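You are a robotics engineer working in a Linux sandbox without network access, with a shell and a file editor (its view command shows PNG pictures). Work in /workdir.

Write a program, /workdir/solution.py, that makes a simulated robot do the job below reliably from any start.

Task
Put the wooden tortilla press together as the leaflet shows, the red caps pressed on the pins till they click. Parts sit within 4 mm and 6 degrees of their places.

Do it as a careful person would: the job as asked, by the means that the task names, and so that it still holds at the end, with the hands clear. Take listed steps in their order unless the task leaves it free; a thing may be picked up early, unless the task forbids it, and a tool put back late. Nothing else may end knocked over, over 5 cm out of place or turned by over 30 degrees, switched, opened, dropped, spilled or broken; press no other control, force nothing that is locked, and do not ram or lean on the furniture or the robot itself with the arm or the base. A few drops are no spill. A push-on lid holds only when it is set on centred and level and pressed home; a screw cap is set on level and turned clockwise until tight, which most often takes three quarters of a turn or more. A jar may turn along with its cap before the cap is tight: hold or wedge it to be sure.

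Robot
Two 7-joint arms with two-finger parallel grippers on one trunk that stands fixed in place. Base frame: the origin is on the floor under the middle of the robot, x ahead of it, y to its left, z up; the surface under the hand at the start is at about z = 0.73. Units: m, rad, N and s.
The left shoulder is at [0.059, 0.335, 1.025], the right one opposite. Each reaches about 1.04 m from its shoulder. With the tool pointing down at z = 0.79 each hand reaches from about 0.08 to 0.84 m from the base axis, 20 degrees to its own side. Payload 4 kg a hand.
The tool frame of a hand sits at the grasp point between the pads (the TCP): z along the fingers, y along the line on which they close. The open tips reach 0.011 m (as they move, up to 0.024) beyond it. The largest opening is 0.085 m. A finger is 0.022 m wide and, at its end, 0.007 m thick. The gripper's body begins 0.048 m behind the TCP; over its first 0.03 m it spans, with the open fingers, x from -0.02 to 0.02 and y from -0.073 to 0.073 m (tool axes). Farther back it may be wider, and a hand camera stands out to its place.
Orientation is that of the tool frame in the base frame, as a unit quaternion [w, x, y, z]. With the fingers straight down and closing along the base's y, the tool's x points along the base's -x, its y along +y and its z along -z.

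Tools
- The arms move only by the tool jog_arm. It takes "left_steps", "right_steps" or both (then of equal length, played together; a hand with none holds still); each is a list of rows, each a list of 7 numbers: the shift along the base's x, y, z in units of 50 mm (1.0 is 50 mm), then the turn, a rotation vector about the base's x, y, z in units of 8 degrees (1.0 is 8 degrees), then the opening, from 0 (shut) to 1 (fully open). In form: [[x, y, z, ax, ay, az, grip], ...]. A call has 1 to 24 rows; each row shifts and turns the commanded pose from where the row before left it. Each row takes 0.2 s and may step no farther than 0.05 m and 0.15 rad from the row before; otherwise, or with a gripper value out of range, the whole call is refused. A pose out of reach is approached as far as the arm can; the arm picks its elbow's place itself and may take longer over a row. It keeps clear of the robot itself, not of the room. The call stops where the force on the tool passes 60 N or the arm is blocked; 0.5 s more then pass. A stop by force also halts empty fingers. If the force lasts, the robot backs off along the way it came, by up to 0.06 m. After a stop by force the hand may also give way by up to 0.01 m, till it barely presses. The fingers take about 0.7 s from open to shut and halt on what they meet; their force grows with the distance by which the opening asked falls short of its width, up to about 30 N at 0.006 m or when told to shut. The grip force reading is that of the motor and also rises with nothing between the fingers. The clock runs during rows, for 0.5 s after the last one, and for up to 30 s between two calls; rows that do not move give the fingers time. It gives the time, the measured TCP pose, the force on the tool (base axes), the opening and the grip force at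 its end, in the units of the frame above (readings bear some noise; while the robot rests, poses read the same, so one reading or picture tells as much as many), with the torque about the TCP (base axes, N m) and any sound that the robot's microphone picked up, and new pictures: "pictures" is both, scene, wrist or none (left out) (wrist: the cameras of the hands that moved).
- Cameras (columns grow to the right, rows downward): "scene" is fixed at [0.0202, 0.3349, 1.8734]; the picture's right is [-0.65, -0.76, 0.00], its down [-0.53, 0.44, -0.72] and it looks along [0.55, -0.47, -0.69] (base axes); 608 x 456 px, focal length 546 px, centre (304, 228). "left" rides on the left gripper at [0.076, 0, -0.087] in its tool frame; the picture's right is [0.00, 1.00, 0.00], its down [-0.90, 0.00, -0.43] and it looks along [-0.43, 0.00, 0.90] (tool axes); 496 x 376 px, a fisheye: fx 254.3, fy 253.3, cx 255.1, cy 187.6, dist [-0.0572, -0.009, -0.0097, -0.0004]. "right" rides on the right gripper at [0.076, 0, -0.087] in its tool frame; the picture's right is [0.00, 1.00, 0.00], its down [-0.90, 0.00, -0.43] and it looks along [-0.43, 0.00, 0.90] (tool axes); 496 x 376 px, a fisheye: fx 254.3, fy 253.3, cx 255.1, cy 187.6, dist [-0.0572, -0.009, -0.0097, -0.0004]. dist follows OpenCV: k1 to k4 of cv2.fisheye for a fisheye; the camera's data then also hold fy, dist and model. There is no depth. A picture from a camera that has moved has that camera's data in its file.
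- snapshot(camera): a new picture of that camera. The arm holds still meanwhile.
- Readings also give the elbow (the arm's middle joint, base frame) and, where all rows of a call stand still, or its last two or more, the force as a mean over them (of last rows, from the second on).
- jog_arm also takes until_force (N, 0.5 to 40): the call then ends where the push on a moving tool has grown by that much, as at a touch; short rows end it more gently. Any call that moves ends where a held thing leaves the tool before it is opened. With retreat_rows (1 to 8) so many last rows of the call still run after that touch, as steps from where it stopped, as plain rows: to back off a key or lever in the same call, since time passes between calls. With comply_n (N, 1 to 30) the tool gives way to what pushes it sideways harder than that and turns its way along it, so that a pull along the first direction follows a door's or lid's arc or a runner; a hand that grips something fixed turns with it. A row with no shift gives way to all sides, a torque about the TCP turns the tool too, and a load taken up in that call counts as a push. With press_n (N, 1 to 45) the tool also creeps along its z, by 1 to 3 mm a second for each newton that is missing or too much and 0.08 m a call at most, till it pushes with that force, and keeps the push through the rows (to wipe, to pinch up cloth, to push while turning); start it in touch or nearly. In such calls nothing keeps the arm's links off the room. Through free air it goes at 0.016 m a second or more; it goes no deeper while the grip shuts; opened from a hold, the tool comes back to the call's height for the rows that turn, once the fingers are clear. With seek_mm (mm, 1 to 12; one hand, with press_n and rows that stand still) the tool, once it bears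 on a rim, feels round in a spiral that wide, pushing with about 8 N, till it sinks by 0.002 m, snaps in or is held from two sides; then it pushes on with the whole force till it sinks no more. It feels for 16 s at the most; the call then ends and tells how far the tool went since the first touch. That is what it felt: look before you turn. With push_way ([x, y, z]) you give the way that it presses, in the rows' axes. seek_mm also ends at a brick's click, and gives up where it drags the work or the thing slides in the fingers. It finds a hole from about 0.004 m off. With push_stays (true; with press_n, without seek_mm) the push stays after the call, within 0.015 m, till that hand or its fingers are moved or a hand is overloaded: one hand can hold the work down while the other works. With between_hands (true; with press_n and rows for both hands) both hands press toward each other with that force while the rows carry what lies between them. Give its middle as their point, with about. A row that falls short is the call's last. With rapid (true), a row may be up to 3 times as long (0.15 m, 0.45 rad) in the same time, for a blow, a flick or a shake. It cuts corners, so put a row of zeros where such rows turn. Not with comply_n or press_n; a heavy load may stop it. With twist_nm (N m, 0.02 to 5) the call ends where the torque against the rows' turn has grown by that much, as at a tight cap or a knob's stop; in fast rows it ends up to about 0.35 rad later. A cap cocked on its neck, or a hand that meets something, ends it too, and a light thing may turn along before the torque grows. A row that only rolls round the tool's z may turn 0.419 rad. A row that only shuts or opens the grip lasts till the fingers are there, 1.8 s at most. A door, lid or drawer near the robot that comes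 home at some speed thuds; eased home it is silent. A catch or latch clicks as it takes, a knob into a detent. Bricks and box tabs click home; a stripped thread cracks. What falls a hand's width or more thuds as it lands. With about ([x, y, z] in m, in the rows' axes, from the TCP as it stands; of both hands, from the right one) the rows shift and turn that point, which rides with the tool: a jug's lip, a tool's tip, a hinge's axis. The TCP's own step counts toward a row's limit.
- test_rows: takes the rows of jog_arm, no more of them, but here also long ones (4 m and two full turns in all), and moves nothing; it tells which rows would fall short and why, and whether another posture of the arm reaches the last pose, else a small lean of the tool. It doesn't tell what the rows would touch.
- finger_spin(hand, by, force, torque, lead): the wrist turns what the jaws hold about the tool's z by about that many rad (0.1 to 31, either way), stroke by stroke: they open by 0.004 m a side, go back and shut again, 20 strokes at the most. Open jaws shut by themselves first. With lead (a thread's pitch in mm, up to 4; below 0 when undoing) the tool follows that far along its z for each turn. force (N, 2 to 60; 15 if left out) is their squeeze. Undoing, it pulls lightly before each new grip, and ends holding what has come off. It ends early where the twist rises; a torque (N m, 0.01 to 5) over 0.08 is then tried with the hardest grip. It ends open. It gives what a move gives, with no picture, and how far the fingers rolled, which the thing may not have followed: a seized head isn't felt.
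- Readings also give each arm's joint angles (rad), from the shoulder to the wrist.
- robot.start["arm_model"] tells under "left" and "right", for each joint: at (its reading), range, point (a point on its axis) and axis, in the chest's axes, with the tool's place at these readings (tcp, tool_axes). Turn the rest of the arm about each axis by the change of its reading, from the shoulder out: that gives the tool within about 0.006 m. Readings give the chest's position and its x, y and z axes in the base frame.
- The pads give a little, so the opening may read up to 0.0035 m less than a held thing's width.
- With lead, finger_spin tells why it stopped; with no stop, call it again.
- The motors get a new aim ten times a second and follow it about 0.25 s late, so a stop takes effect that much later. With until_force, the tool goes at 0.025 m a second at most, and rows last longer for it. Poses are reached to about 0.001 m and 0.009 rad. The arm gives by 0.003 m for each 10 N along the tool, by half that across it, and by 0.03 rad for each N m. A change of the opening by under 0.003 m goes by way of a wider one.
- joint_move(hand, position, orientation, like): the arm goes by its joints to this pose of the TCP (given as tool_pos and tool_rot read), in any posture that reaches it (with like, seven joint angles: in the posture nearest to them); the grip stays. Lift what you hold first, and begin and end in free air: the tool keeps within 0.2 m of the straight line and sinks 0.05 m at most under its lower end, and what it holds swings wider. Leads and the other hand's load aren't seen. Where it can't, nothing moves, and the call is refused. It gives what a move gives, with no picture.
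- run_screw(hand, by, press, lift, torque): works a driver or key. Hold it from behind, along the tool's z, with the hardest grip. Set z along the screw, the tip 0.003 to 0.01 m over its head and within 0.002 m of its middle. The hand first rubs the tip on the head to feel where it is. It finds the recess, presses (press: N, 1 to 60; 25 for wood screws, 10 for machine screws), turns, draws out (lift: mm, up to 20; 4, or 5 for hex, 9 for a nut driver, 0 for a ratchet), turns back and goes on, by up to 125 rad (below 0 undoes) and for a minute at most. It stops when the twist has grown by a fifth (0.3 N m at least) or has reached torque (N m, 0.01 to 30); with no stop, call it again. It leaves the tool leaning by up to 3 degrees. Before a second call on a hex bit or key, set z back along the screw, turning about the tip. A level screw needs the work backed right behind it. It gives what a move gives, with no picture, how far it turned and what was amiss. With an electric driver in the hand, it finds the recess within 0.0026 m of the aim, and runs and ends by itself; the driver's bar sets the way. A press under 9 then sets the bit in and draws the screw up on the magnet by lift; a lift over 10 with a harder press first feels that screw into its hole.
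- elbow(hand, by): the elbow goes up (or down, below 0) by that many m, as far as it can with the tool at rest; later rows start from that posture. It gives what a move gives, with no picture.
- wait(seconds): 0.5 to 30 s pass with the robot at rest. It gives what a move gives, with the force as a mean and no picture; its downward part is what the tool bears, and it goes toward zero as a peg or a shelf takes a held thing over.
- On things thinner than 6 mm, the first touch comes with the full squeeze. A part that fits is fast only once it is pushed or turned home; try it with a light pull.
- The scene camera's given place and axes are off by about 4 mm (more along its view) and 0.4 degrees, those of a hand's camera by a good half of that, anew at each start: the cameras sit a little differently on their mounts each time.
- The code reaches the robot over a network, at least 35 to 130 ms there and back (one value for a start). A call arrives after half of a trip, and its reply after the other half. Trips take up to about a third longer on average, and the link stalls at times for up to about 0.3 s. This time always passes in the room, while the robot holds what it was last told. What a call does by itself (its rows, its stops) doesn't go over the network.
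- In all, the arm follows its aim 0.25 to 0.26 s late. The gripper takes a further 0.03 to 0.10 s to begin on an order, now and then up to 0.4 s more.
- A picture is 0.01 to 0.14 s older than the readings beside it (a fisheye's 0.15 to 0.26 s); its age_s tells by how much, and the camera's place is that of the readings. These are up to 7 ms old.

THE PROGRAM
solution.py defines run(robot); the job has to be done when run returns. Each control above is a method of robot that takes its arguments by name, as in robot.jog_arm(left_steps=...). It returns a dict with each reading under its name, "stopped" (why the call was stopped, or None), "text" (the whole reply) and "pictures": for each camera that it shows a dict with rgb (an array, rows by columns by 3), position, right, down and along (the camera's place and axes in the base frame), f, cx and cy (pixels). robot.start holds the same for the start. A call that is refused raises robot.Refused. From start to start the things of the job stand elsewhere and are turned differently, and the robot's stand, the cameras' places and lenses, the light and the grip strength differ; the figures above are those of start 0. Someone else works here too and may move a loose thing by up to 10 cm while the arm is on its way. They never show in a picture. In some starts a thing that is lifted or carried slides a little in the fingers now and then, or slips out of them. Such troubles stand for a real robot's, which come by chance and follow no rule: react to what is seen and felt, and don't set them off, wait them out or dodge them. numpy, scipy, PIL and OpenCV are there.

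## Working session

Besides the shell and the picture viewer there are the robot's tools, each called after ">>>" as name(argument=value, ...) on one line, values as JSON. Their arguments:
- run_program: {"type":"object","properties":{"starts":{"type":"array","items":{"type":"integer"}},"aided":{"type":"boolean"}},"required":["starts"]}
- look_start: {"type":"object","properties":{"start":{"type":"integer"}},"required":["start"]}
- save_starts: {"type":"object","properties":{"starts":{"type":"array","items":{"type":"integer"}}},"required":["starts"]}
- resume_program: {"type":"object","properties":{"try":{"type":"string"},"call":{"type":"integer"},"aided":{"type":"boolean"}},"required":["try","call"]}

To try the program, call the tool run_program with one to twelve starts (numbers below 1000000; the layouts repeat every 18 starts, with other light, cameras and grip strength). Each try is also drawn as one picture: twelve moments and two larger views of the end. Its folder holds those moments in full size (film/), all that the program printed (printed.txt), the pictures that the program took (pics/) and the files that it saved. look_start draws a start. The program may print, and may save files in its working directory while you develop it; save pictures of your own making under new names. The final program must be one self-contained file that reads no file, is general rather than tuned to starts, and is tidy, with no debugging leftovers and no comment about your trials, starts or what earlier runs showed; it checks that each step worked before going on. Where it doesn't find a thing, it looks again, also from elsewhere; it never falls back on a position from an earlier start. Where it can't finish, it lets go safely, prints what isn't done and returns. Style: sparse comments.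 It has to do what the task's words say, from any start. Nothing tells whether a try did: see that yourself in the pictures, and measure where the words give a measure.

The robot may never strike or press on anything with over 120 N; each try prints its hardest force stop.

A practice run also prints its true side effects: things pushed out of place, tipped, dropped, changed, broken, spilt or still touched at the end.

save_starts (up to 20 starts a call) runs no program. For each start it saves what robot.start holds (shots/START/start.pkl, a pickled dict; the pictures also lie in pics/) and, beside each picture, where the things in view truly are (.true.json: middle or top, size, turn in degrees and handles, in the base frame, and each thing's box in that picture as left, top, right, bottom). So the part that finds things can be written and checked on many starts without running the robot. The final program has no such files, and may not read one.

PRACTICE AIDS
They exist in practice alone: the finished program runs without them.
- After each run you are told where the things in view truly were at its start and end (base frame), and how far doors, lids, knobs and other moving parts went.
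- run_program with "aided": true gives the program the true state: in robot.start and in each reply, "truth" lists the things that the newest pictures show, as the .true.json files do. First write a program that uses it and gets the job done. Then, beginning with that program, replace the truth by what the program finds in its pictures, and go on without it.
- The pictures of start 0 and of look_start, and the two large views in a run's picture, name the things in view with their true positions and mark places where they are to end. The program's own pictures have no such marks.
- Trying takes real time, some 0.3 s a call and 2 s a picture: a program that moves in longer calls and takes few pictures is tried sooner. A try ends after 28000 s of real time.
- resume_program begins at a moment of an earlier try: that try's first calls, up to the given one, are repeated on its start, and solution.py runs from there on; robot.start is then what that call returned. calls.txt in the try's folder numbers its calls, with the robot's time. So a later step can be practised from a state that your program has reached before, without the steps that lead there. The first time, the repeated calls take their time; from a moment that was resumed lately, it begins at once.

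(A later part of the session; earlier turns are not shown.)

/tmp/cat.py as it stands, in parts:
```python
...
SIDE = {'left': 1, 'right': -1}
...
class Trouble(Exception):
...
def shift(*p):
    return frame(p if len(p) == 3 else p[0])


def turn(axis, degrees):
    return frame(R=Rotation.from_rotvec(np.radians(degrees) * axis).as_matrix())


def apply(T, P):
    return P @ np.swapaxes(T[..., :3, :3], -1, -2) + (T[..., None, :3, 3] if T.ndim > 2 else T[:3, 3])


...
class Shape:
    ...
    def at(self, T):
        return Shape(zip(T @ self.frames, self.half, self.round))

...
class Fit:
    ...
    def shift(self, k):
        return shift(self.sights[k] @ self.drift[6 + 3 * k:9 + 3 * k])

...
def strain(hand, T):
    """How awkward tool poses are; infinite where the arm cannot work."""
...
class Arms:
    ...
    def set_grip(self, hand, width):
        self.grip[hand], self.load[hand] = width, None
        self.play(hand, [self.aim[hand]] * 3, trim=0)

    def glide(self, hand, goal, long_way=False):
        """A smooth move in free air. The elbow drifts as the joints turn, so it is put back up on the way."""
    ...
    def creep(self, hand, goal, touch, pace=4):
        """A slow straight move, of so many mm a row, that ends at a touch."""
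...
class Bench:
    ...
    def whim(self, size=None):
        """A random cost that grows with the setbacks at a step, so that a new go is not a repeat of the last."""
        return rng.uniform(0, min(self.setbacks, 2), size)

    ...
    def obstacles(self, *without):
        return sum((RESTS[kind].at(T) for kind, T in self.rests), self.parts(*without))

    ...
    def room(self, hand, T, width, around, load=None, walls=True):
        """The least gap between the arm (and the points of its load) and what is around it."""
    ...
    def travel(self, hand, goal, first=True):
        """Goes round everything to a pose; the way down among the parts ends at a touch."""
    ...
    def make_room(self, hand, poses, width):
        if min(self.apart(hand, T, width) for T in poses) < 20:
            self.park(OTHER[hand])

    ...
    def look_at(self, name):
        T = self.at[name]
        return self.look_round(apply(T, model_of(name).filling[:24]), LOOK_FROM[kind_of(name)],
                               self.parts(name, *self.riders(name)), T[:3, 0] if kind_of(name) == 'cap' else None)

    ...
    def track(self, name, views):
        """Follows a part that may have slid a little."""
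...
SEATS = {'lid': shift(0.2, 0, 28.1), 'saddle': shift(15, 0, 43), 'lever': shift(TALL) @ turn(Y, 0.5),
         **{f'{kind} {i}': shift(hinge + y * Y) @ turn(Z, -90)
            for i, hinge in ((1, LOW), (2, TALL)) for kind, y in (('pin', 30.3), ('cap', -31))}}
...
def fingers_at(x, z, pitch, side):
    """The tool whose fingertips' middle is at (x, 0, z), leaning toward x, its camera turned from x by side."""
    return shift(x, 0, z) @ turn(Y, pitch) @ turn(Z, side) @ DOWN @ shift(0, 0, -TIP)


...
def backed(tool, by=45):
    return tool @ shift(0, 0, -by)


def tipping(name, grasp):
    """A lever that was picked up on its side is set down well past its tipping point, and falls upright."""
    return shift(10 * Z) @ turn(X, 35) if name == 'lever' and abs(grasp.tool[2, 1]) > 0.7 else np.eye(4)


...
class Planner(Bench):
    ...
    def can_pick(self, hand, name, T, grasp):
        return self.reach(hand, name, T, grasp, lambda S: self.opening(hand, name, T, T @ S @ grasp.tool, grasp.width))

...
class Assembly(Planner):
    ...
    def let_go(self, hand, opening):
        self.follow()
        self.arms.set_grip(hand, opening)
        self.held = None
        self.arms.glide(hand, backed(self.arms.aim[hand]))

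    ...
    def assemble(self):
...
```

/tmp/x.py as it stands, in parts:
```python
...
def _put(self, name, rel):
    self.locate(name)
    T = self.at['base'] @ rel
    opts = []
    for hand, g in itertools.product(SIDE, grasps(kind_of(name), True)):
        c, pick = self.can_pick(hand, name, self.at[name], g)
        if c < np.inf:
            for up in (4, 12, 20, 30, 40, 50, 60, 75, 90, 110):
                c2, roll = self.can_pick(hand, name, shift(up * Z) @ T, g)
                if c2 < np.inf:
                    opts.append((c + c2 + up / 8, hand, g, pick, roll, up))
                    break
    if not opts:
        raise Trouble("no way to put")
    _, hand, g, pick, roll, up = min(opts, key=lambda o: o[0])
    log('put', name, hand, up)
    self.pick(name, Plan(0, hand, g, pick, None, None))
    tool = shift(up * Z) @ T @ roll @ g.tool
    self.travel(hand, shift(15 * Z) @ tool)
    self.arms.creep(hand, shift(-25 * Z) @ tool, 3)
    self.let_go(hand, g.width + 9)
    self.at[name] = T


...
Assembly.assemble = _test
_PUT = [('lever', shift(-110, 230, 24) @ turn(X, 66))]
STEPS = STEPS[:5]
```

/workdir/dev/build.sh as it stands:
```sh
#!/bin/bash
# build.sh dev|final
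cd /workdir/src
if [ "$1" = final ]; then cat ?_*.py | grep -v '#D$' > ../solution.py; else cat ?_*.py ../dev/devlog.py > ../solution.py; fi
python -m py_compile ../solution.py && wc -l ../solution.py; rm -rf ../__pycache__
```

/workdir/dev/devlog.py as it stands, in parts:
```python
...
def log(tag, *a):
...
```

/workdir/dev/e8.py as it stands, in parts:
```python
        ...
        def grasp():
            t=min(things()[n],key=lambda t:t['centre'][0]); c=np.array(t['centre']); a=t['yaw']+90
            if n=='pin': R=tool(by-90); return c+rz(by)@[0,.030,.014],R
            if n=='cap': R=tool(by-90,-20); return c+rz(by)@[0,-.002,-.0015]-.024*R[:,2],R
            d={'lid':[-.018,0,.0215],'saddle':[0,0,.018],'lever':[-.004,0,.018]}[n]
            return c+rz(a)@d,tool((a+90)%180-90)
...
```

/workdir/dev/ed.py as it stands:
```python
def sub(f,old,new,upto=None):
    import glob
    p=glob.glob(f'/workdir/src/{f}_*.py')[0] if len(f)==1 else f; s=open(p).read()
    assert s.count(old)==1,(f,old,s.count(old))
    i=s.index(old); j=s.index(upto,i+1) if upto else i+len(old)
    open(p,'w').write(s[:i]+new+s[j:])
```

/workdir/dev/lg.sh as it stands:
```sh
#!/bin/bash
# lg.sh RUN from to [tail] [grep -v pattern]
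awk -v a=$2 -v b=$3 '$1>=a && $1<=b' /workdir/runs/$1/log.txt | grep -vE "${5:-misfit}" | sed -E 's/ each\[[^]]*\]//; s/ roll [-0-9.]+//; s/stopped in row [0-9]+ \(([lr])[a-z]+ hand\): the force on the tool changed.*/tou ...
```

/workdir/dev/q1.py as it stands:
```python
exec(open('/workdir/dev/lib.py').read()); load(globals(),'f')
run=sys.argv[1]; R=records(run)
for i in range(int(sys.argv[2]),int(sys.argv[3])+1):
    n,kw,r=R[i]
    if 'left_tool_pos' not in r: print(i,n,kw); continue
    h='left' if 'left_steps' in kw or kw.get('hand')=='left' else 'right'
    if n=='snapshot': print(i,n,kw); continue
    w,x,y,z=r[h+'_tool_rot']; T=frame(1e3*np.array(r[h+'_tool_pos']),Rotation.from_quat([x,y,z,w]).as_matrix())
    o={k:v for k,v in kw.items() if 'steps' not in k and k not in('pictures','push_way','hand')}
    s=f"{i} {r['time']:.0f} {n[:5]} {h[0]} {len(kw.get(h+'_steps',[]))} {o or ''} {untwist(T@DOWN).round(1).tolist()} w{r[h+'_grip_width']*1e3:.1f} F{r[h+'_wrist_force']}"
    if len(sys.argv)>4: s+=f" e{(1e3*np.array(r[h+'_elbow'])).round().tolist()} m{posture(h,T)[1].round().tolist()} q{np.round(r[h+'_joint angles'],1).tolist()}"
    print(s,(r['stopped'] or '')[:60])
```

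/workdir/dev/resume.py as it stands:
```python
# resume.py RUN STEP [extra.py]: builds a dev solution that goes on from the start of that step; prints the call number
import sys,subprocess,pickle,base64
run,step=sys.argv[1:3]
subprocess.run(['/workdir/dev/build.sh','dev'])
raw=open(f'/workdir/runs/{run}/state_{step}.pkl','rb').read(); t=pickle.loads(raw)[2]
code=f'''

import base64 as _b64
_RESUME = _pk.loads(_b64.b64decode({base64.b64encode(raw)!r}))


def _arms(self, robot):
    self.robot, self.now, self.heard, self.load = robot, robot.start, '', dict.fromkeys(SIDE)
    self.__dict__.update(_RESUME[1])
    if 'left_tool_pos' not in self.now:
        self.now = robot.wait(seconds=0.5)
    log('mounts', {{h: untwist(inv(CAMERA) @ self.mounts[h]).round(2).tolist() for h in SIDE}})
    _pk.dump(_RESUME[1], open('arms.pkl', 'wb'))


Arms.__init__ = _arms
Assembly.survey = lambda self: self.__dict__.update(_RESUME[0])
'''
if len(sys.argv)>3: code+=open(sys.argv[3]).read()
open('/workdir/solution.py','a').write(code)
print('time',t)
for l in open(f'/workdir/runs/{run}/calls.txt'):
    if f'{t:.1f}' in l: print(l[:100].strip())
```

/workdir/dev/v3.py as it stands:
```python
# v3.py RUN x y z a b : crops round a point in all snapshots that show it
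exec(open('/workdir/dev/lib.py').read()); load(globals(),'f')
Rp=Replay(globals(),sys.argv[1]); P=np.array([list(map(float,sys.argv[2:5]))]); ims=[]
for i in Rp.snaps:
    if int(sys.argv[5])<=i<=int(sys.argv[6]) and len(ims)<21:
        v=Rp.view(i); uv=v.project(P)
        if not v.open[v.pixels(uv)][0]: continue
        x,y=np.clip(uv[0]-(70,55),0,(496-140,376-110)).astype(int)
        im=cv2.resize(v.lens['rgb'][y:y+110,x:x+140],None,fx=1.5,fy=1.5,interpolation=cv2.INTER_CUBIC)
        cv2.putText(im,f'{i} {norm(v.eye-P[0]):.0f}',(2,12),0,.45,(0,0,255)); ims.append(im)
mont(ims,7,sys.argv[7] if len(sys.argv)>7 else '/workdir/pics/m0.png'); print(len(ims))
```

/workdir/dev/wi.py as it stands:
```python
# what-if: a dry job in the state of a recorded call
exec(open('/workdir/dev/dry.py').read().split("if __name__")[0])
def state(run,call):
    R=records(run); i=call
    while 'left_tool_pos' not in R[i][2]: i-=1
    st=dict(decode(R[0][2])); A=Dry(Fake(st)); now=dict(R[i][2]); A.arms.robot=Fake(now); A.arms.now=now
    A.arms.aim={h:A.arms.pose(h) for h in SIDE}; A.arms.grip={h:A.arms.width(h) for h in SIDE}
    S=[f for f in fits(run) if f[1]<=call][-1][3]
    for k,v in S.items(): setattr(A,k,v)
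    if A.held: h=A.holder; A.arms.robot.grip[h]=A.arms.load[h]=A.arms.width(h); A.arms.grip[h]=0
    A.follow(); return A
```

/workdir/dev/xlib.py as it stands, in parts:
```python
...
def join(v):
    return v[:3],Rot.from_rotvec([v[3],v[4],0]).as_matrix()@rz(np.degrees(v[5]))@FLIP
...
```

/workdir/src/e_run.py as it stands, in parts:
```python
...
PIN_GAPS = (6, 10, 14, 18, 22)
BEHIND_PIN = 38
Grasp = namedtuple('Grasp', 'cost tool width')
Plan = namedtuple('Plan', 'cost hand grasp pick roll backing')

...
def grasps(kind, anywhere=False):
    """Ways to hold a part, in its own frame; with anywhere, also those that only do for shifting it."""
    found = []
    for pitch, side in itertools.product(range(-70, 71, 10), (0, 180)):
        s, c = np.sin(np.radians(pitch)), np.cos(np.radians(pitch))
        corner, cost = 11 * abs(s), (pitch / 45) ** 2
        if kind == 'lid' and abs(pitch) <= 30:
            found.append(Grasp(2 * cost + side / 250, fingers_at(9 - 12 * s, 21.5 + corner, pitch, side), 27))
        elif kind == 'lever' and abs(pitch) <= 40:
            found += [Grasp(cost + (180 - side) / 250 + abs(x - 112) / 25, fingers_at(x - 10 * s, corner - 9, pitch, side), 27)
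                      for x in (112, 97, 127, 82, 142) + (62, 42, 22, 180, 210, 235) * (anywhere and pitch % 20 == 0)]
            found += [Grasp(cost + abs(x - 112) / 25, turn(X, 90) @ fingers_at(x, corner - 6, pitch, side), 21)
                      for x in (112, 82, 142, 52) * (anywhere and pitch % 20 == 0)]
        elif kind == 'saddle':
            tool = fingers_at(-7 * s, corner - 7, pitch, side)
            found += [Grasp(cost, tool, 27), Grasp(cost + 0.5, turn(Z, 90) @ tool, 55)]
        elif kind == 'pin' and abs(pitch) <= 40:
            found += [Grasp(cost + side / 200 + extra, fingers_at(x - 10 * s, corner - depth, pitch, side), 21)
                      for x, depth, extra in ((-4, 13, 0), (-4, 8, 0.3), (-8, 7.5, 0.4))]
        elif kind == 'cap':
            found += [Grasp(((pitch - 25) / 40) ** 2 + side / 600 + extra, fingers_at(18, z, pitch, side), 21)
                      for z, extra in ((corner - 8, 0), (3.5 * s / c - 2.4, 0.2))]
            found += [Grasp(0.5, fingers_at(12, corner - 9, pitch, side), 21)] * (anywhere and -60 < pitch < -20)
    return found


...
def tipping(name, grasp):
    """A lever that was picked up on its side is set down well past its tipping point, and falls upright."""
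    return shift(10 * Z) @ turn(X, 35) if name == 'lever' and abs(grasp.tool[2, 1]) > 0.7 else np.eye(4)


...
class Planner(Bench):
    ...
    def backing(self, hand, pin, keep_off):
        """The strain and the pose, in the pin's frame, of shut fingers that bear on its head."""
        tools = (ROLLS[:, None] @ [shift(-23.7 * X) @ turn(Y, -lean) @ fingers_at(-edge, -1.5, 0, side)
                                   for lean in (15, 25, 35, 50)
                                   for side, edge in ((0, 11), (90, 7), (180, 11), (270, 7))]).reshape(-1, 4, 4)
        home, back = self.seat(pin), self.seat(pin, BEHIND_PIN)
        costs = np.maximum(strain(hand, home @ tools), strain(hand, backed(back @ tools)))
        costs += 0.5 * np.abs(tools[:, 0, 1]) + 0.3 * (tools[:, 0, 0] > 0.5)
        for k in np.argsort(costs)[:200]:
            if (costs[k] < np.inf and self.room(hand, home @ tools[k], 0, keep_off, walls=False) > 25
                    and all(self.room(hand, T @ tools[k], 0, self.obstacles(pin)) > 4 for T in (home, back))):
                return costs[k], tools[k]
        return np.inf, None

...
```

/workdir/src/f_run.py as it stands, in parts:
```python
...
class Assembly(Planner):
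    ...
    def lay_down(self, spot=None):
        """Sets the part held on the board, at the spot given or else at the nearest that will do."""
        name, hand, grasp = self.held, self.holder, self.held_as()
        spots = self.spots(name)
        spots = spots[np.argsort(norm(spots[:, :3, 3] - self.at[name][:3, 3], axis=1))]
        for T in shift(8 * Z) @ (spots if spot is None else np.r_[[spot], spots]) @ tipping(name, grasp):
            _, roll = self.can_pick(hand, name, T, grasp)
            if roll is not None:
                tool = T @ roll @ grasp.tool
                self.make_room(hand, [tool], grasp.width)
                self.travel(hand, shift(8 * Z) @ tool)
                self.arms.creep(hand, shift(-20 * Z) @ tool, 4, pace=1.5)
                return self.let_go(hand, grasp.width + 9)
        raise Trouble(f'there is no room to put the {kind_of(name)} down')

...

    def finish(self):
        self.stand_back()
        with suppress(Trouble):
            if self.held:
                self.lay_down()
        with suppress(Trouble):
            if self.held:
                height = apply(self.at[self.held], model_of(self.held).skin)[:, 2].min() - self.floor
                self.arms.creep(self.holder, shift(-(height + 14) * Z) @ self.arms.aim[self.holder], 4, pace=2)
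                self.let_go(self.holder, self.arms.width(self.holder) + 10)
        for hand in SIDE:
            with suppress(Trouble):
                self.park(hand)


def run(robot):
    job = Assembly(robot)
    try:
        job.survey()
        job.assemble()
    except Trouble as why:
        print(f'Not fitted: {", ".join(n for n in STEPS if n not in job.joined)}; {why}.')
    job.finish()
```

```bash
cd /workdir; dev/lg.sh 027_start210 0 1000 14 'misfit| fit |inhand|press|located base|located lid|search|STEP|mounts'; python dev/q1.py 027_start210 20 30 | cut -c1-140; python dev/v3.py 027_start210 600 300 756 19 42
```

```text
9 484s located lever (609.1,-81.3,761.6) yaw -0.1 pitch -0.0 ERR(-0.9,-0.3,-0.4) -0.1 tilt 0
9 484s put lever left 20
17 510s gripped left 28 [-0.6, -0.5, 1.5]
18 512s ! jog_arm stopped in row 7 (left hand): the held thing left the tool; the commanded pose is now the  []
18 512s TROUBLE lever put it slipped out of the fingers
31 538s located lever (610.4,-78.8,761.8) yaw -1.0 pitch 0.1 ERR(-0.6,0.2,-0.2) 0.0 tilt 0
31 538s plan lever left 0.3 [109.6, -0.0, 16.5, -15.7, -0.0, 179.3] [0.0, 0.0, 0.0] [0.0, 0.0, 0.0]
41 562s gripped left 28 [-0.6, 0.6, 0.9]
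51 580s ! jog_arm touch l
55 583s ! jog_arm touch l
59 587s ! jog_arm touch l
70 603s DONE lever (607.2,63.7,837.1) yaw 0.0 pitch 0.1 ERR(-0.8,-0.3,1.1) 0.0 tilt 0
74 612s end real 151s cpu 17s
20 516 jog_a l 9  [545.9, -36.1, 1059.3, -12.8, -12.8, -0.0] w0.1 F[-0.3, -0.5, -0.7] 
21 snapshot {'camera': 'left'}
22 520 jog_a l 17  [515.1, -56.0, 1046.4, 6.6, -25.5, -58.7] w0.1 F[1.2, 0.0, -0.2] 
23 524 jog_a l 17  [481.3, -75.6, 1032.3, 37.6, -21.3, -115.5] w0.1 F[-0.1, 0.1, 0.7] 
24 526 elbow l 0 {'by': 0.2} [481.3, -75.6, 1032.5, 37.5, -21.4, -115.4] w0.1 F[0.9, 0.2, 0.9] 
25 snapshot {'camera': 'left'}
26 531 jog_a l 11  [537.5, -74.2, 943.4, 14.3, -14.2, -89.5] w0.1 F[0.9, -0.9, -0.1] 
27 snapshot {'camera': 'left'}
28 534 jog_a l 10  [563.9, -21.9, 930.1, -10.2, -17.9, -60.8] w0.1 F[0.3, 0.4, 0.8] 
29 537 jog_a l 11  [593.7, 36.7, 913.2, -35.1, -9.2, -28.9] w0.1 F[-0.7, 0.2, -0.6] 
30 538 elbow l 0 {'by': 0.2} [593.5, 36.7, 913.5, -35.1, -9.2, -29.0] w0.1 F[0.8, 0.1, 0.8] Traceback (most recent call last):
  File "/workdir/dev/v3.py", line 3, in <module>
    Rp=Replay(globals(),sys.argv[1]); P=np.array([list(map(float,sys.argv[2:5]))]); ims=[]
  File "<string>", line 51, in __init__
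  File "/tmp/cat.py", line 668, in __init__
    self.nominal = {h: inv(self.pose(h)) @ self.camera(robot.start['pictures'][h]) for h in SIDE}
                                                       ~~~~~~~~~~~~~~~~~~~~~~~^^^
KeyError: 'left'
```

View /workdir/pics/m0.png

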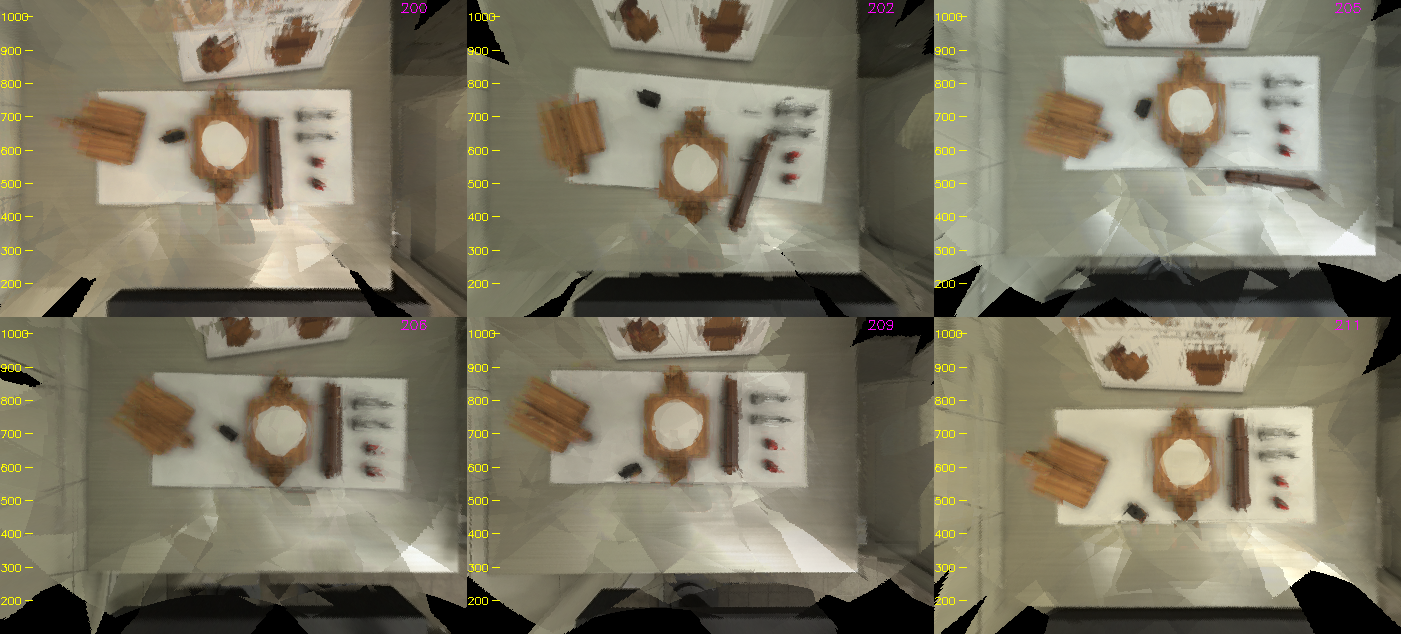

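```bash
cd /workdir; python dev/resume.py 019_start211 lever /tmp/x.py
```

```text
1828 ../solution.py
time 370.6
157 370.6 s jog_arm
158 370.6 s snapshot
```

>>> resume_program(try="019_start211", call=159, aided=true)

```text
start 211: the program ran to its end; ended at 513 s after 67 calls; force stops 0; side effects: none; picture: runs/028_start211/film.png
truly, at the start (base frame, m): wooden press base middle [0.605, 0.049, 0.797], turned -89.0 degrees; wooden press lid middle [0.594, 0.392, 0.765], turned -25.0 degrees; iron saddle middle [0.471, 0.188, 0.752], turned 140.0 degrees; dark press lever middle [0.608, -0.096, 0.762], turned -89.0 degrees; hinge pin middle [0.693, -0.212, 0.762], turned -5.0 degrees; hinge pin middle [0.633, -0.213, 0.762], turned -5.0 degrees; red pin cap middle [0.562, -0.212, 0.762], turned 1.0 degrees; red pin cap middle [0.502, -0.212, 0.762], turned 1.0 degrees; white prep board middle [0.605, 0.049, 0.746], turned -89.0 degrees; dial middle [0.54, -0.66, 0.948], turned to 0.0 degrees (shut 0.0, open 355.0); kitchen timer middle [0.54, -0.66, 0.917], turned -100.0 degrees
truly, at the end (base frame, m): wooden press base middle [0.605, 0.049, 0.797], turned -89.0 degrees; wooden press lid middle [0.631, 0.048, 0.793], turned -90.0 degrees; iron saddle middle [0.62, 0.048, 0.814], turned -90.0 degrees; dark press lever middle [0.607, 0.049, 0.836], turned -90.0 degrees; hinge pin middle [0.72, 0.054, 0.787], turned 1.0 degrees; hinge pin middle [0.633, -0.213, 0.762], turned 53.0 degrees; red pin cap middle [0.72, 0.006, 0.787], turned 1.0 degrees; red pin cap middle [0.502, -0.212, 0.762], turned 1.0 degrees
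truly, parts that move: dial turns from 0 (shut) to 355 (open) degrees: 0 at the start, 0 to 0 on the way, 0 at the end; kitchen scale tare button slides from 0 (shut) to 2 (open) mm: -0 at the start, -0 to -0 on the way, -0 at the end
```

```bash
cd /workdir; dev/lg.sh 028_start211 0 1000 14 'misfit| fit |inhand|press|located base|located lid|search|STEP|mounts'; python dev/q1.py 028_start211 15 28 | cut -c1-140
```

```text
6 380s located lever (606.3,-96.1,764.7) yaw 0.6 pitch -0.2 ERR(-1.7,-0.1,2.7) -0.4 tilt 0
6 380s put lever left 20
16 410s gripped left 28 [0.3, -0.4, 0.5]
23 428s ! jog_arm touch l
38 460s located lever (610.9,311.1,758.4) yaw 0.5 pitch -0.5 ERR(-1.1,0.1,2.4) 0.5 tilt 1
38 460s plan lever left 0.7 [112.0, 0.0, 15.0, -0.0, 0.0, 0.0] [0.0, 0.0, 0.0] [0.0, 0.0, 0.0]
49 485s gripped left 28 [-0.2, -0.1, 1.0]
58 501s ! jog_arm touch l
64 504s DONE lever (604.7,47.6,837.5) yaw 0.2 pitch -0.5 ERR(-2.3,-1.4,1.5) 0.2 tilt 0
67 513s end real 183s cpu 16s
15 408 jog_a l 10 {'until_force': 6} [720.9, -95.0, 781.7, 2.2, -19.7, 0.1] w47.6 F[-0.1, -0.8, -0.6] 
16 410 jog_a l 3  [720.8, -95.2, 782.2, 2.2, -19.7, 0.2] w28.1 F[0.3, -0.4, 0.5] 
17 412 jog_a l 7  [715.3, -90.9, 909.4, 2.2, -20.0, 0.1] w28.1 F[0.2, 0.1, -1.8] 
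18 415 jog_a l 10  [718.1, 88.1, 910.7, 34.2, -20.1, -5.6] w28.1 F[0.3, -0.5, -1.8] 
19 417 jog_a l 10  [722.9, 264.1, 911.4, 65.5, -17.5, -10.8] w28.1 F[-0.6, -0.2, -0.9] 
20 419 elbow l 0 {'by': 0.2} [723.5, 263.6, 911.2, 65.4, -17.7, -10.8] w28.1 F[-0.3, -0.8, -0.5] 
21 422 jog_a l 13 {'until_force': 10} [722.9, 263.6, 860.3, 65.3, -17.2, -11.1] w28.1 F[0.0, 0.3, -0.9] 
22 425 jog_a l 13 {'until_force': 10} [722.7, 263.9, 809.7, 65.3, -17.2, -11.1] w28.1 F[0.8, 0.4, -1.2] 
23 428 jog_a l 10 {'until_force': 3} [722.8, 263.5, 776.7, 65.3, -17.2, -11.1] w28.1 F[-0.4, 0.3, -0.7] stopped in row 10 (left hand): the f
24 429 jog_a l 3  [723.3, 264.6, 779.1, 65.7, -17.4, -11.0] w35.5 F[-1.2, 2.3, 3.2] 
25 431 jog_a l 4  [708.1, 228.9, 793.8, 66.0, -17.4, -10.8] w35.8 F[1.8, 3.9, -1.2] 
26 432 jog_a l 5  [707.4, 224.6, 859.1, 65.6, -17.5, -11.1] w36.3 F[-0.3, -0.1, 0.4] 
27 436 jog_a l 13  [641.4, 254.1, 917.4, 26.2, -13.6, 11.1] w36.3 F[0.6, 0.9, 0.3] 
28 438 jog_a l 11  [590.7, 277.0, 961.6, -0.1, 0.1, 30.1] w36.3 F[-0.7, 0.0, -1.3] 
```

```bash
cd /workdir; cat > /tmp/e.py <<'E'
exec(open('/workdir/dev/ed.py').read())
sub('e', "turn(X, 90) @ fingers_at(x, corner - 6, pitch, side), 21)", "turn(X, 90) @ fingers_at(x, corner + 1, pitch, side), 21)")
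sub('e', "shift(10 * Z) @ turn(X, 35) if", "shift(10 * Z) @ turn(X, 30) if")
E
python /tmp/e.py
sed -i "s/grasps(kind_of(name), True))/[Grasp(0, fingers_at(112, 2 + 11 * abs(np.sin(np.radians(p))), p, s), 27) for p in (-10, 0, 10) for s in (0, 180)])/" /tmp/x.py; sed -i 's/turn(X, 66)/turn(X, 64)/' /tmp/x.py; python dev/resume.py 019_start211 lever /tmp/x.py; (OMP_NUM_THREADS=1 timeout 550 python /tmp/w3.py 1 019_start{200,205} > /tmp/a1 2>&1 & OMP_NUM_THREADS=1 timeout 550 python /tmp/w3.py 2 019_start{207,211} > /tmp/a2 2>&1; wait); cat /tmp/a1 /tmp/a2 | cut -c1-160 | tail
```

```text
1828 ../solution.py
time 370.6
157 370.6 s jog_arm
158 370.6 s snapshot
200 lever relay(2s) relay(3s) relay(2s)
205 lever relay(2s) relay(2s) relay(1s)
207 lever relay(2s) relay(2s) relay(1s)
211 lever relay(2s) relay(2s) relay(2s)
```

>>> resume_program(try="019_start211", call=159, aided=true)

```text
start 211: the program ran to its end; ended at 524 s after 83 calls; force stops 0; side effects: none; picture: runs/029_start211/film.png
truly, at the start (base frame, m): wooden press base middle [0.605, 0.049, 0.797], turned -89.0 degrees; wooden press lid middle [0.594, 0.392, 0.765], turned -25.0 degrees; iron saddle middle [0.471, 0.188, 0.752], turned 140.0 degrees; dark press lever middle [0.608, -0.096, 0.762], turned -89.0 degrees; hinge pin middle [0.693, -0.212, 0.762], turned -5.0 degrees; hinge pin middle [0.633, -0.213, 0.762], turned -5.0 degrees; red pin cap middle [0.562, -0.212, 0.762], turned 1.0 degrees; red pin cap middle [0.502, -0.212, 0.762], turned 1.0 degrees; white prep board middle [0.605, 0.049, 0.746], turned -89.0 degrees; dial middle [0.54, -0.66, 0.948], turned to 0.0 degrees (shut 0.0, open 355.0); kitchen timer middle [0.54, -0.66, 0.917], turned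 -100.0 degrees
truly, at the end (base frame, m): wooden press base middle [0.605, 0.048, 0.797], turned -90.0 degrees; wooden press lid middle [0.632, 0.043, 0.793], turned -86.0 degrees; iron saddle middle [0.621, 0.042, 0.814], turned -86.0 degrees; dark press lever middle [0.608, 0.048, 0.836], turned -90.0 degrees; hinge pin middle [0.72, 0.054, 0.787], turned 0.0 degrees; hinge pin middle [0.633, -0.213, 0.762], turned 49.0 degrees; red pin cap middle [0.721, 0.006, 0.787], turned 0.0 degrees; red pin cap middle [0.502, -0.212, 0.762], turned 1.0 degrees
truly, parts that move: dial turns from 0 (shut) to 355 (open) degrees: 0 at the start, 0 to 0 on the way, 0 at the end
```

```bash
cd /workdir; dev/lg.sh 029_start211 0 1000 24 'misfit| fit |press|located base|search|STEP|mounts'; python dev/q1.py 029_start211 16 28 | cut -c1-120
```

```text
6 380s located lever (607.1,-95.9,764.5) yaw 0.5 pitch -0.2 ERR(-0.9,0.1,2.5) -0.5 tilt 0
6 380s put lever right 30
14 398s gripped right 28 [-0.1, -0.1, 0.0]
50 472s located lever (609.3,291.9,757.4) yaw 0.6 pitch -0.9 ERR(-0.7,-0.1,1.4) -0.4 tilt 1
50 472s plan lever left 0.7 [112.0, 0.0, 15.0, -0.0, 0.0, 0.0] [0.0, 0.0, 0.0] [0.0, 0.0, 0.0]
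61 493s gripped left 28 [0.2, -0.1, -0.3]
66 499s inhand lever n198 e0.85 w0.84 c0.54 (606.3,48.6,885.6) yaw 0.3 pitch -1.2 ERR(-1.7,-0.4,1.6) 0.3 tilt 1 [0.6, 0.1, -0.5, 0.0, -0.7, 0.2]
66 499s inhand lever n198 e0.85 w0.84 c0.55 (606.8,48.5,886.2) yaw 0.3 pitch -1.2 ERR(-1.2,-0.5,2.2) 0.3 tilt 1 [1.1, 0.2, -1.1, -0.0, -0.7, 0.2]
71 507s inhand lever n177 e0.70 w0.69 c0.66 (606.3,48.6,837.9) yaw 0.7 pitch -0.4 ERR(-2.7,-0.4,1.9) -0.3 tilt 0 [-0.4, 0.2, -0.5, 0.0, -0.7, 0.2]
71 507s inhand lever n176 e0.70 w0.71 c0.58 (607.6,48.6,837.9) yaw 0.7 pitch -0.6 ERR(-1.4,-0.4,1.9) -0.3 tilt 0 [1.0, 0.2, -0.6, 0.0, -0.9, 0.3]
73 511s ! jog_arm touch l
75 511s inhand lever n175 e0.70 w0.70 c0.53 (605.4,47.4,837.4) yaw 0.2 pitch -0.6 ERR(-1.6,-0.6,1.4) 0.2 tilt 0 [0.2, 0.1, -0.4, 0.0, -0.9, 0.3]
75 511s inhand lever n177 e0.68 w0.64 c0.55 (606.3,47.3,837.9) yaw 0.1 pitch -0.7 ERR(-0.7,-0.7,1.9) 0.1 tilt 0 [1.1, 0.2, -1.0, 0.0, -1.0, 0.3]
79 514s DONE lever (605.1,47.4,836.6) yaw 0.2 pitch -0.6 ERR(-2.9,-0.6,0.6) 0.2 tilt 0
83 524s end real 162s cpu 9s
16 403 jog_a l 8  [345.5, 235.8, 1032.1, 7.5, -7.4, -89.9] w41.5 F[-0.3, 0.5, 0.5] 
17 405 jog_a l 7  [299.5, 350.2, 1069.3, -0.1, 0.0, -89.8] w41.5 F[-0.2, 0.2, -0.4] 
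18 406 elbow l 0 {'by': 0.2} [299.6, 349.8, 1069.1, -0.1, 0.1, -90.0] w41.5 F[-0.6, 0.2, 0.0] 
19 408 jog_a r 7  [601.7, -97.3, 921.8, 2.3, 0.2, 0.2] w28.3 F[0.2, -0.5, -1.3] 
20 410 jog_a r 8  [602.6, 42.2, 921.0, 26.8, 0.1, 0.5] w28.3 F[0.2, -0.1, -1.3] 
21 411 elbow r 0 {'by': 0.2} [602.7, 42.2, 920.9, 26.8, 0.1, 0.6] w28.3 F[-0.3, -0.5, -0.8] 
22 413 jog_a r 7  [603.1, 153.3, 921.1, 46.2, 0.1, 0.4] w28.3 F[-0.2, -0.2, -1.2] 
23 414 elbow r 0 {'by': 0.2} [603.3, 153.1, 921.5, 46.1, 0.2, 0.5] w28.3 F[0.4, -0.7, -0.9] 
24 416 jog_a r 7  [604.3, 255.4, 920.3, 63.9, 0.1, 0.8] w28.3 F[-0.1, 0.0, -1.5] 
25 418 elbow r 0 {'by': 0.2} [604.5, 254.9, 920.7, 63.9, 0.1, 0.8] w28.3 F[-0.3, -0.1, -0.9] 
26 421 jog_a r 12 {'until_force': 10} [605.1, 254.5, 872.7, 64.2, 0.5, 0.6] w28.3 F[-0.1, 0.8, -1.9] 
27 424 jog_a r 12 {'until_force': 10} [603.8, 255.6, 824.9, 64.2, 0.5, 0.6] w28.3 F[0.0, -0.3, -1.5] 
28 427 jog_a r 11 {'until_force': 3} [604.2, 254.8, 783.6, 64.2, 0.5, 0.6] w28.3 F[-0.2, -0.2, -1.9] 
```

```bash
cd /workdir; cat > /tmp/e.py <<'E'
exec(open('/workdir/dev/ed.py').read())
sub('f', """    def finish(self):""", '''    def push_lid(self, off):
        """Pushes on the lid's edge, which stands out by `off` to one side, till it is in line."""
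        arms = self.arms
        edge = self.seat('lid') @ shift(-50 * X) @ turn(Z, 90 * np.sign(off)) @ shift(77.5 * X)
        away = shift((abs(off) + 8) * edge[:3, 0])
        tools = [edge @ fingers_at(half - 1, 8, lean, side) for lean in (10, 25) for side, half in SHUT_TIPS]
        for hand, tool in sorted(itertools.product(SIDE, tools), key=lambda o: strain(*o)):
            if strain(hand, tool) < np.inf and self.room(hand, tool, 0, self.obstacles('lid')) > 3:
                arms.set_grip(hand, 0)
                self.travel(hand, shift(30 * Z) @ away @ tool)
                if not arms.creep(hand, away @ tool, 6):
                    arms.creep(hand, tool, 5, pace=1)
                return arms.glide(hand, backed(away @ tool))

    def square_lid(self):
        """The hinge leaves the lid some play: sees that it has not swung aside during the work."""
        for _ in range(4):
            with suppress(Trouble):
                views = self.look_at('lid')
                for name in ('base', 'lid'):
                    self.track(name, views)
                off = apply(inv(self.seat('lid')) @ self.at['lid'], -50 * X)[1]
                log('lid off', off)  #D
                if abs(off) < 4:
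                    return
                self.push_lid(off)
            self.setbacks += 1
        raise Trouble('the lid was not seen to be in line')

    def finish(self):''')
sub('f', """        job.assemble()
    except Trouble as why:
        print(f'Not fitted: {", ".join(n for n in STEPS if n not in job.joined)}; {why}.')
""", """        job.assemble()
        job.square_lid()
    except Trouble as why:
        print(f'Not done: {why}. Still to fit: {", ".join(n for n in STEPS if n not in job.joined) or "nothing"}.')
""")
sub('e', """                                   for lean in (15, 25, 35, 50)
                                   for side, edge in ((0, 11), (90, 7), (180, 11), (270, 7))]).reshape(-1, 4, 4)""",
"""                                   for lean in (15, 25, 35, 50) for side, edge in SHUT_TIPS]).reshape(-1, 4, 4)""")
sub('e', """BEHIND_PIN = 38
""", """BEHIND_PIN = 38
SHUT_TIPS = ((0, 11), (90, 7), (180, 11), (270, 7))  # a turn of the hand, and the tips' half width along x then
""")
E
python /tmp/e.py
sed -i '/^_PUT/d; /^STEPS/d' /tmp/x.py; cat >> /tmp/x.py <<'E'
_PUT = [('lever', shift(-110, 106, 22) @ turn(X, -64))]
_sq = Assembly.square_lid


def _sq2(self):
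    _sq(self)
    seat = SEATS['lid']
    SEATS['lid'] = shift(0, -9, 0) @ seat
    self.push_lid(9.0)
    SEATS['lid'] = seat
    _sq(self)


Assembly.square_lid = _sq2
E
python dev/resume.py 019_start211 lever /tmp/x.py
```

```text
1858 ../solution.py
time 370.6
157 370.6 s jog_arm
158 370.6 s snapshot
```

>>> resume_program(try="019_start211", call=159, aided=true)

```text
start 211: the program ran to its end; ended at 675 s after 157 calls; force stops 0; side effects: none; picture: runs/030_start211/film.png
truly, at the start (base frame, m): wooden press base middle [0.605, 0.049, 0.797], turned -89.0 degrees; wooden press lid middle [0.594, 0.392, 0.765], turned -25.0 degrees; iron saddle middle [0.471, 0.188, 0.752], turned 140.0 degrees; dark press lever middle [0.608, -0.096, 0.762], turned -89.0 degrees; hinge pin middle [0.693, -0.212, 0.762], turned -5.0 degrees; hinge pin middle [0.633, -0.213, 0.762], turned -5.0 degrees; red pin cap middle [0.562, -0.212, 0.762], turned 1.0 degrees; red pin cap middle [0.502, -0.212, 0.762], turned 1.0 degrees; white prep board middle [0.605, 0.049, 0.746], turned -89.0 degrees; dial middle [0.54, -0.66, 0.948], turned to 0.0 degrees (shut 0.0, open 355.0); kitchen timer middle [0.54, -0.66, 0.917], turned -100.0 degrees
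truly, at the end (base frame, m): wooden press base middle [0.605, 0.049, 0.797], turned -89.0 degrees; wooden press lid middle [0.632, 0.05, 0.793], turned -89.0 degrees; iron saddle middle [0.62, 0.049, 0.814], turned -89.0 degrees; dark press lever middle [0.606, 0.05, 0.836], turned -89.0 degrees; hinge pin middle [0.72, 0.054, 0.787], turned 1.0 degrees; hinge pin middle [0.49, 0.052, 0.836], turned -179.0 degrees; red pin cap middle [0.721, 0.007, 0.787], turned 1.0 degrees; red pin cap middle [0.49, 0.005, 0.836], turned 1.0 degrees; dial middle [0.54, -0.66, 0.948], turned to 0.0 degrees (shut 0.0, open 355.0); kitchen timer middle [0.54, -0.66, 0.917], turned -100.0 degrees
truly, parts that move: dial turns from 0 (shut) to 355 (open) degrees: 0 at the start, 0 to 0 on the way, 0 at the end
```

```bash
cd /workdir; dev/lg.sh 030_start211 0 1000 24 'misfit| fit |press|located base|search|STEP|mounts|inhand'; dev/lg.sh 030_start211 135 1000 24 'misfit|lid off|end| ! '
```

```text
6 380s located lever (606.4,-96.1,764.9) yaw 0.6 pitch -0.3 ERR(-1.6,-0.1,2.9) -0.4 tilt 0
6 380s put lever left 12
14 396s gripped left 28 [-0.1, 0.6, -0.1]
14 396s TROUBLE lever put the left hand has no clear way
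25 421s ! jog_arm touch l
31 424s DONE lever (607.7,49.8,838.1) yaw 0.5 pitch -0.1 ERR(1.7,0.8,2.1) -0.5 tilt 0
49 462s located pin 2 (632.2,-212.9,764.2) yaw -89.7 pitch -0.0 ERR(-0.8,0.1,2.2)
49 462s plan pin 2 right 0.0 [-4.0, 0.0, 11.0, -0.0, 0.0, 0.0] [0.0, 0.0, 0.0] [0.0, 0.0, 0.0]
59 483s gripped right 22 [-0.4, -0.8, -0.9]
78 510s DONE pin 2 (489.1,62.1,838.2) yaw -89.5 pitch 2.2 ERR(0.1,-0.9,2.2)
91 536s located cap 2 (500.7,-211.6,764.2) yaw -89.6 pitch -0.0 ERR(-1.3,0.4,2.2)
91 536s plan cap 2 right 0.5 [22.2, 0.0, 21.9, -0.0, 10.0, 0.0] [-5.0, 0.0, 0.0] [0.0, 0.0, 0.0]
100 556s gripped right 22 [0.0, 0.3, -0.3]
117 592s ! jog_arm  ['heard: snap']
120 596s DONE cap 2 (489.9,5.1,838.7) yaw -89.6 pitch 0.0 ERR(-0.1,0.1,2.7)
126 605s lid off 0.2
132 619s ! jog_arm touch l
138 626s lid off -8.2
156 671s lid off 0.4
157 675s end real 405s cpu 18s
138 626s fit base n590 e0.76 w0.72 c0.94 (605.3,49.1,799.2) yaw 0.6 pitch -0.1 ERR(0.3,0.1,2.2) -0.4 tilt 0
138 626s fit lid n482 e0.75 w0.66 c0.96 (632.9,45.2,795.5) yaw 3.7 pitch -0.3 ERR(0.9,1.2,2.5) -0.3 tilt 0
156 671s fit base n483 e0.78 w0.77 c0.98 (603.4,49.9,799.2) yaw 0.8 pitch -0.1 ERR(-1.6,0.9,2.2) -0.2 tilt 0
156 671s fit lid n405 e0.67 w0.59 c0.94 (631.7,50.3,795.5) yaw 0.6 pitch -0.3 ERR(-0.3,0.3,2.5) -0.4 tilt 0
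```

```bash
cd /workdir; cat > /tmp/e.py <<'E'
exec(open('/workdir/dev/ed.py').read())
sub('f', """        spots = spots[np.argsort(norm(spots""", """        spots = spots[np.argsort(norm(spots[:, :3, 3] - self.at[name][:3, 3], axis=1) + 100 * self.whim(len(spots)))]
        spots = shift(8 * Z) @ (spots if spot is None else np.r_[[spot], spots]) @ tipping(name, grasp)
        rolls = ((T, self.can_pick(hand, name, T, grasp)[1]) for T in spots)
        for tool in itertools.islice((T @ roll @ grasp.tool for T, roll in rolls if roll is not None), 8):
            with suppress(NoWay):
                self.travel(hand, shift(8 * Z) @ tool)
                self.make_room(hand, [tool], grasp.width)
                self.arms.creep(hand, shift(-20 * Z) @ tool, 4, pace=1.5)
                return self.let_go(hand, grasp.width + 9)
""", upto="        raise Trouble(f'there is no room")
sub('f', """                self.travel(hand, shift(8 * Z) @ tool)
                self.make_room(hand, [tool], grasp.width)
""", """                self.make_room(hand, [tool], grasp.width)
                self.travel(hand, shift(8 * Z) @ tool)
""")
E
python /tmp/e.py
sed -i '/^_PUT/,$d' /tmp/x.py; cat >> /tmp/x.py <<'E'
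_PUT = [('lever', shift(-110, 200, 16) @ turn(Y, 1.5)), ('lever', shift(-110, 106, 22) @ turn(X, -64))]
STEPS = STEPS[:5]
E
python dev/resume.py 019_start211 lever /tmp/x.py
```

```text
1858 ../solution.py
time 370.6
157 370.6 s jog_arm
158 370.6 s snapshot
```

>>> resume_program(try="019_start211", call=159, aided=true)

```text
start 211: the program ran to its end; ended at 758 s after 190 calls; force stops 0; side effects: none; picture: runs/031_start211/film.png
truly, at the start (base frame, m): wooden press base middle [0.605, 0.049, 0.797], turned -89.0 degrees; wooden press lid middle [0.594, 0.392, 0.765], turned -25.0 degrees; iron saddle middle [0.471, 0.188, 0.752], turned 140.0 degrees; dark press lever middle [0.608, -0.096, 0.762], turned -89.0 degrees; hinge pin middle [0.693, -0.212, 0.762], turned -5.0 degrees; hinge pin middle [0.633, -0.213, 0.762], turned -5.0 degrees; red pin cap middle [0.562, -0.212, 0.762], turned 1.0 degrees; red pin cap middle [0.502, -0.212, 0.762], turned 1.0 degrees; white prep board middle [0.605, 0.049, 0.746], turned -89.0 degrees; dial middle [0.54, -0.66, 0.948], turned to 0.0 degrees (shut 0.0, open 355.0); kitchen timer middle [0.54, -0.66, 0.917], turned -100.0 degrees
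truly, at the end (base frame, m): wooden press base middle [0.605, 0.049, 0.797], turned -89.0 degrees; wooden press lid middle [0.631, 0.049, 0.793], turned -90.0 degrees; iron saddle middle [0.62, 0.048, 0.814], turned -89.0 degrees; dark press lever middle [0.606, 0.049, 0.836], turned 91.0 degrees; hinge pin middle [0.72, 0.054, 0.787], turned 1.0 degrees; hinge pin middle [0.633, -0.213, 0.762], turned 47.0 degrees; red pin cap middle [0.72, 0.007, 0.787], turned 1.0 degrees; red pin cap middle [0.502, -0.212, 0.762], turned 1.0 degrees; kitchen timer middle [0.54, -0.66, 0.917], turned -100.0 degrees
truly, parts that move: dial turns from 0 (shut) to 355 (open) degrees: 0 at the start, 0 to 0 on the way, 0 at the end
```

```bash
cd /workdir; dev/lg.sh 031_start211 40 1000 24 'misfit| fit |press|located base|STEP|mounts|inhand'
```

```text
63 498s relay lever (577.9,210.2,760.2) yaw 30.0 pitch -1.5 ERR(-33.1,51.2,4.2) -59.0 tilt 90 left
72 515s gripped left 0 [0.4, -0.6, 0.4]
73 516s TROUBLE lever the fingers missed the part
84 536s search lever n475 e0.73 w0.70 c0.59 (642.6,253.5,757.2) yaw 9.0 pitch 0.5 ERR(-0.4,-0.5,1.2) -89.0 tilt 90 11
90 552s located lever (642.8,253.8,757.3) yaw 9.4 pitch -0.1 ERR(-0.2,-0.2,1.3) -88.6 tilt 90
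90 552s relay lever (548.1,179.4,760.2) yaw 0.0 pitch -1.5 ERR(-94.9,-74.6,4.2) 82.0 tilt 90 left
96 564s gripped left 24 [0.4, -0.2, 1.2]
100 572s ! jog_arm stopped in row 10 (left hand): the arm was blocked (upper arm on something outside); the c []
100 572s TROUBLE lever the left arm was held up: stopped in row 10 (left hand): the arm was blocked (upper arm on something outside); the commanded po
101 574s ! jog_arm stopped in row 4 (left hand): the arm was blocked (upper arm on something outside); the co []
101 574s TROUBLE lever the left arm was held up: stopped in row 4 (left hand): the arm was blocked (upper arm on something outside); the commanded pos
113 602s ! jog_arm stopped in row 6 (left hand): the arm was blocked (upper arm on something outside); the co []
113 602s TROUBLE lever the left arm was held up: stopped in row 6 (left hand): the arm was blocked (upper arm on something outside); the commanded pos
114 605s ! jog_arm stopped in row 5 (left hand): the arm was blocked (upper arm on something outside); the co []
114 605s TROUBLE lever the left arm was held up: stopped in row 5 (left hand): the arm was blocked (upper arm on something outside); the commanded pos
132 641s ! jog_arm touch l
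144 665s search lever n464 e0.81 w0.81 c0.57 (544.1,220.0,758.0) yaw 29.0 pitch -1.0 ERR(0.1,1.0,2.0) 0.0 tilt 179 8
151 681s located lever (543.3,219.6,757.9) yaw 28.9 pitch -1.0 ERR(-0.7,0.6,1.9) -0.1 tilt 179
151 681s plan lever left 0.5 [109.6, -0.0, 16.5, -15.7, -0.0, 179.3] [0.0, 0.0, 0.0] [0.0, 0.0, 0.0]
160 706s gripped left 28 [-0.1, -0.3, 2.2]
169 722s ! jog_arm touch l
180 735s DONE lever (605.9,49.5,837.6) yaw 0.6 pitch -0.1 ERR(-0.1,0.5,1.6) -0.4 tilt 180
185 747s lid off -0.3
190 758s end real 430s cpu 29s
```

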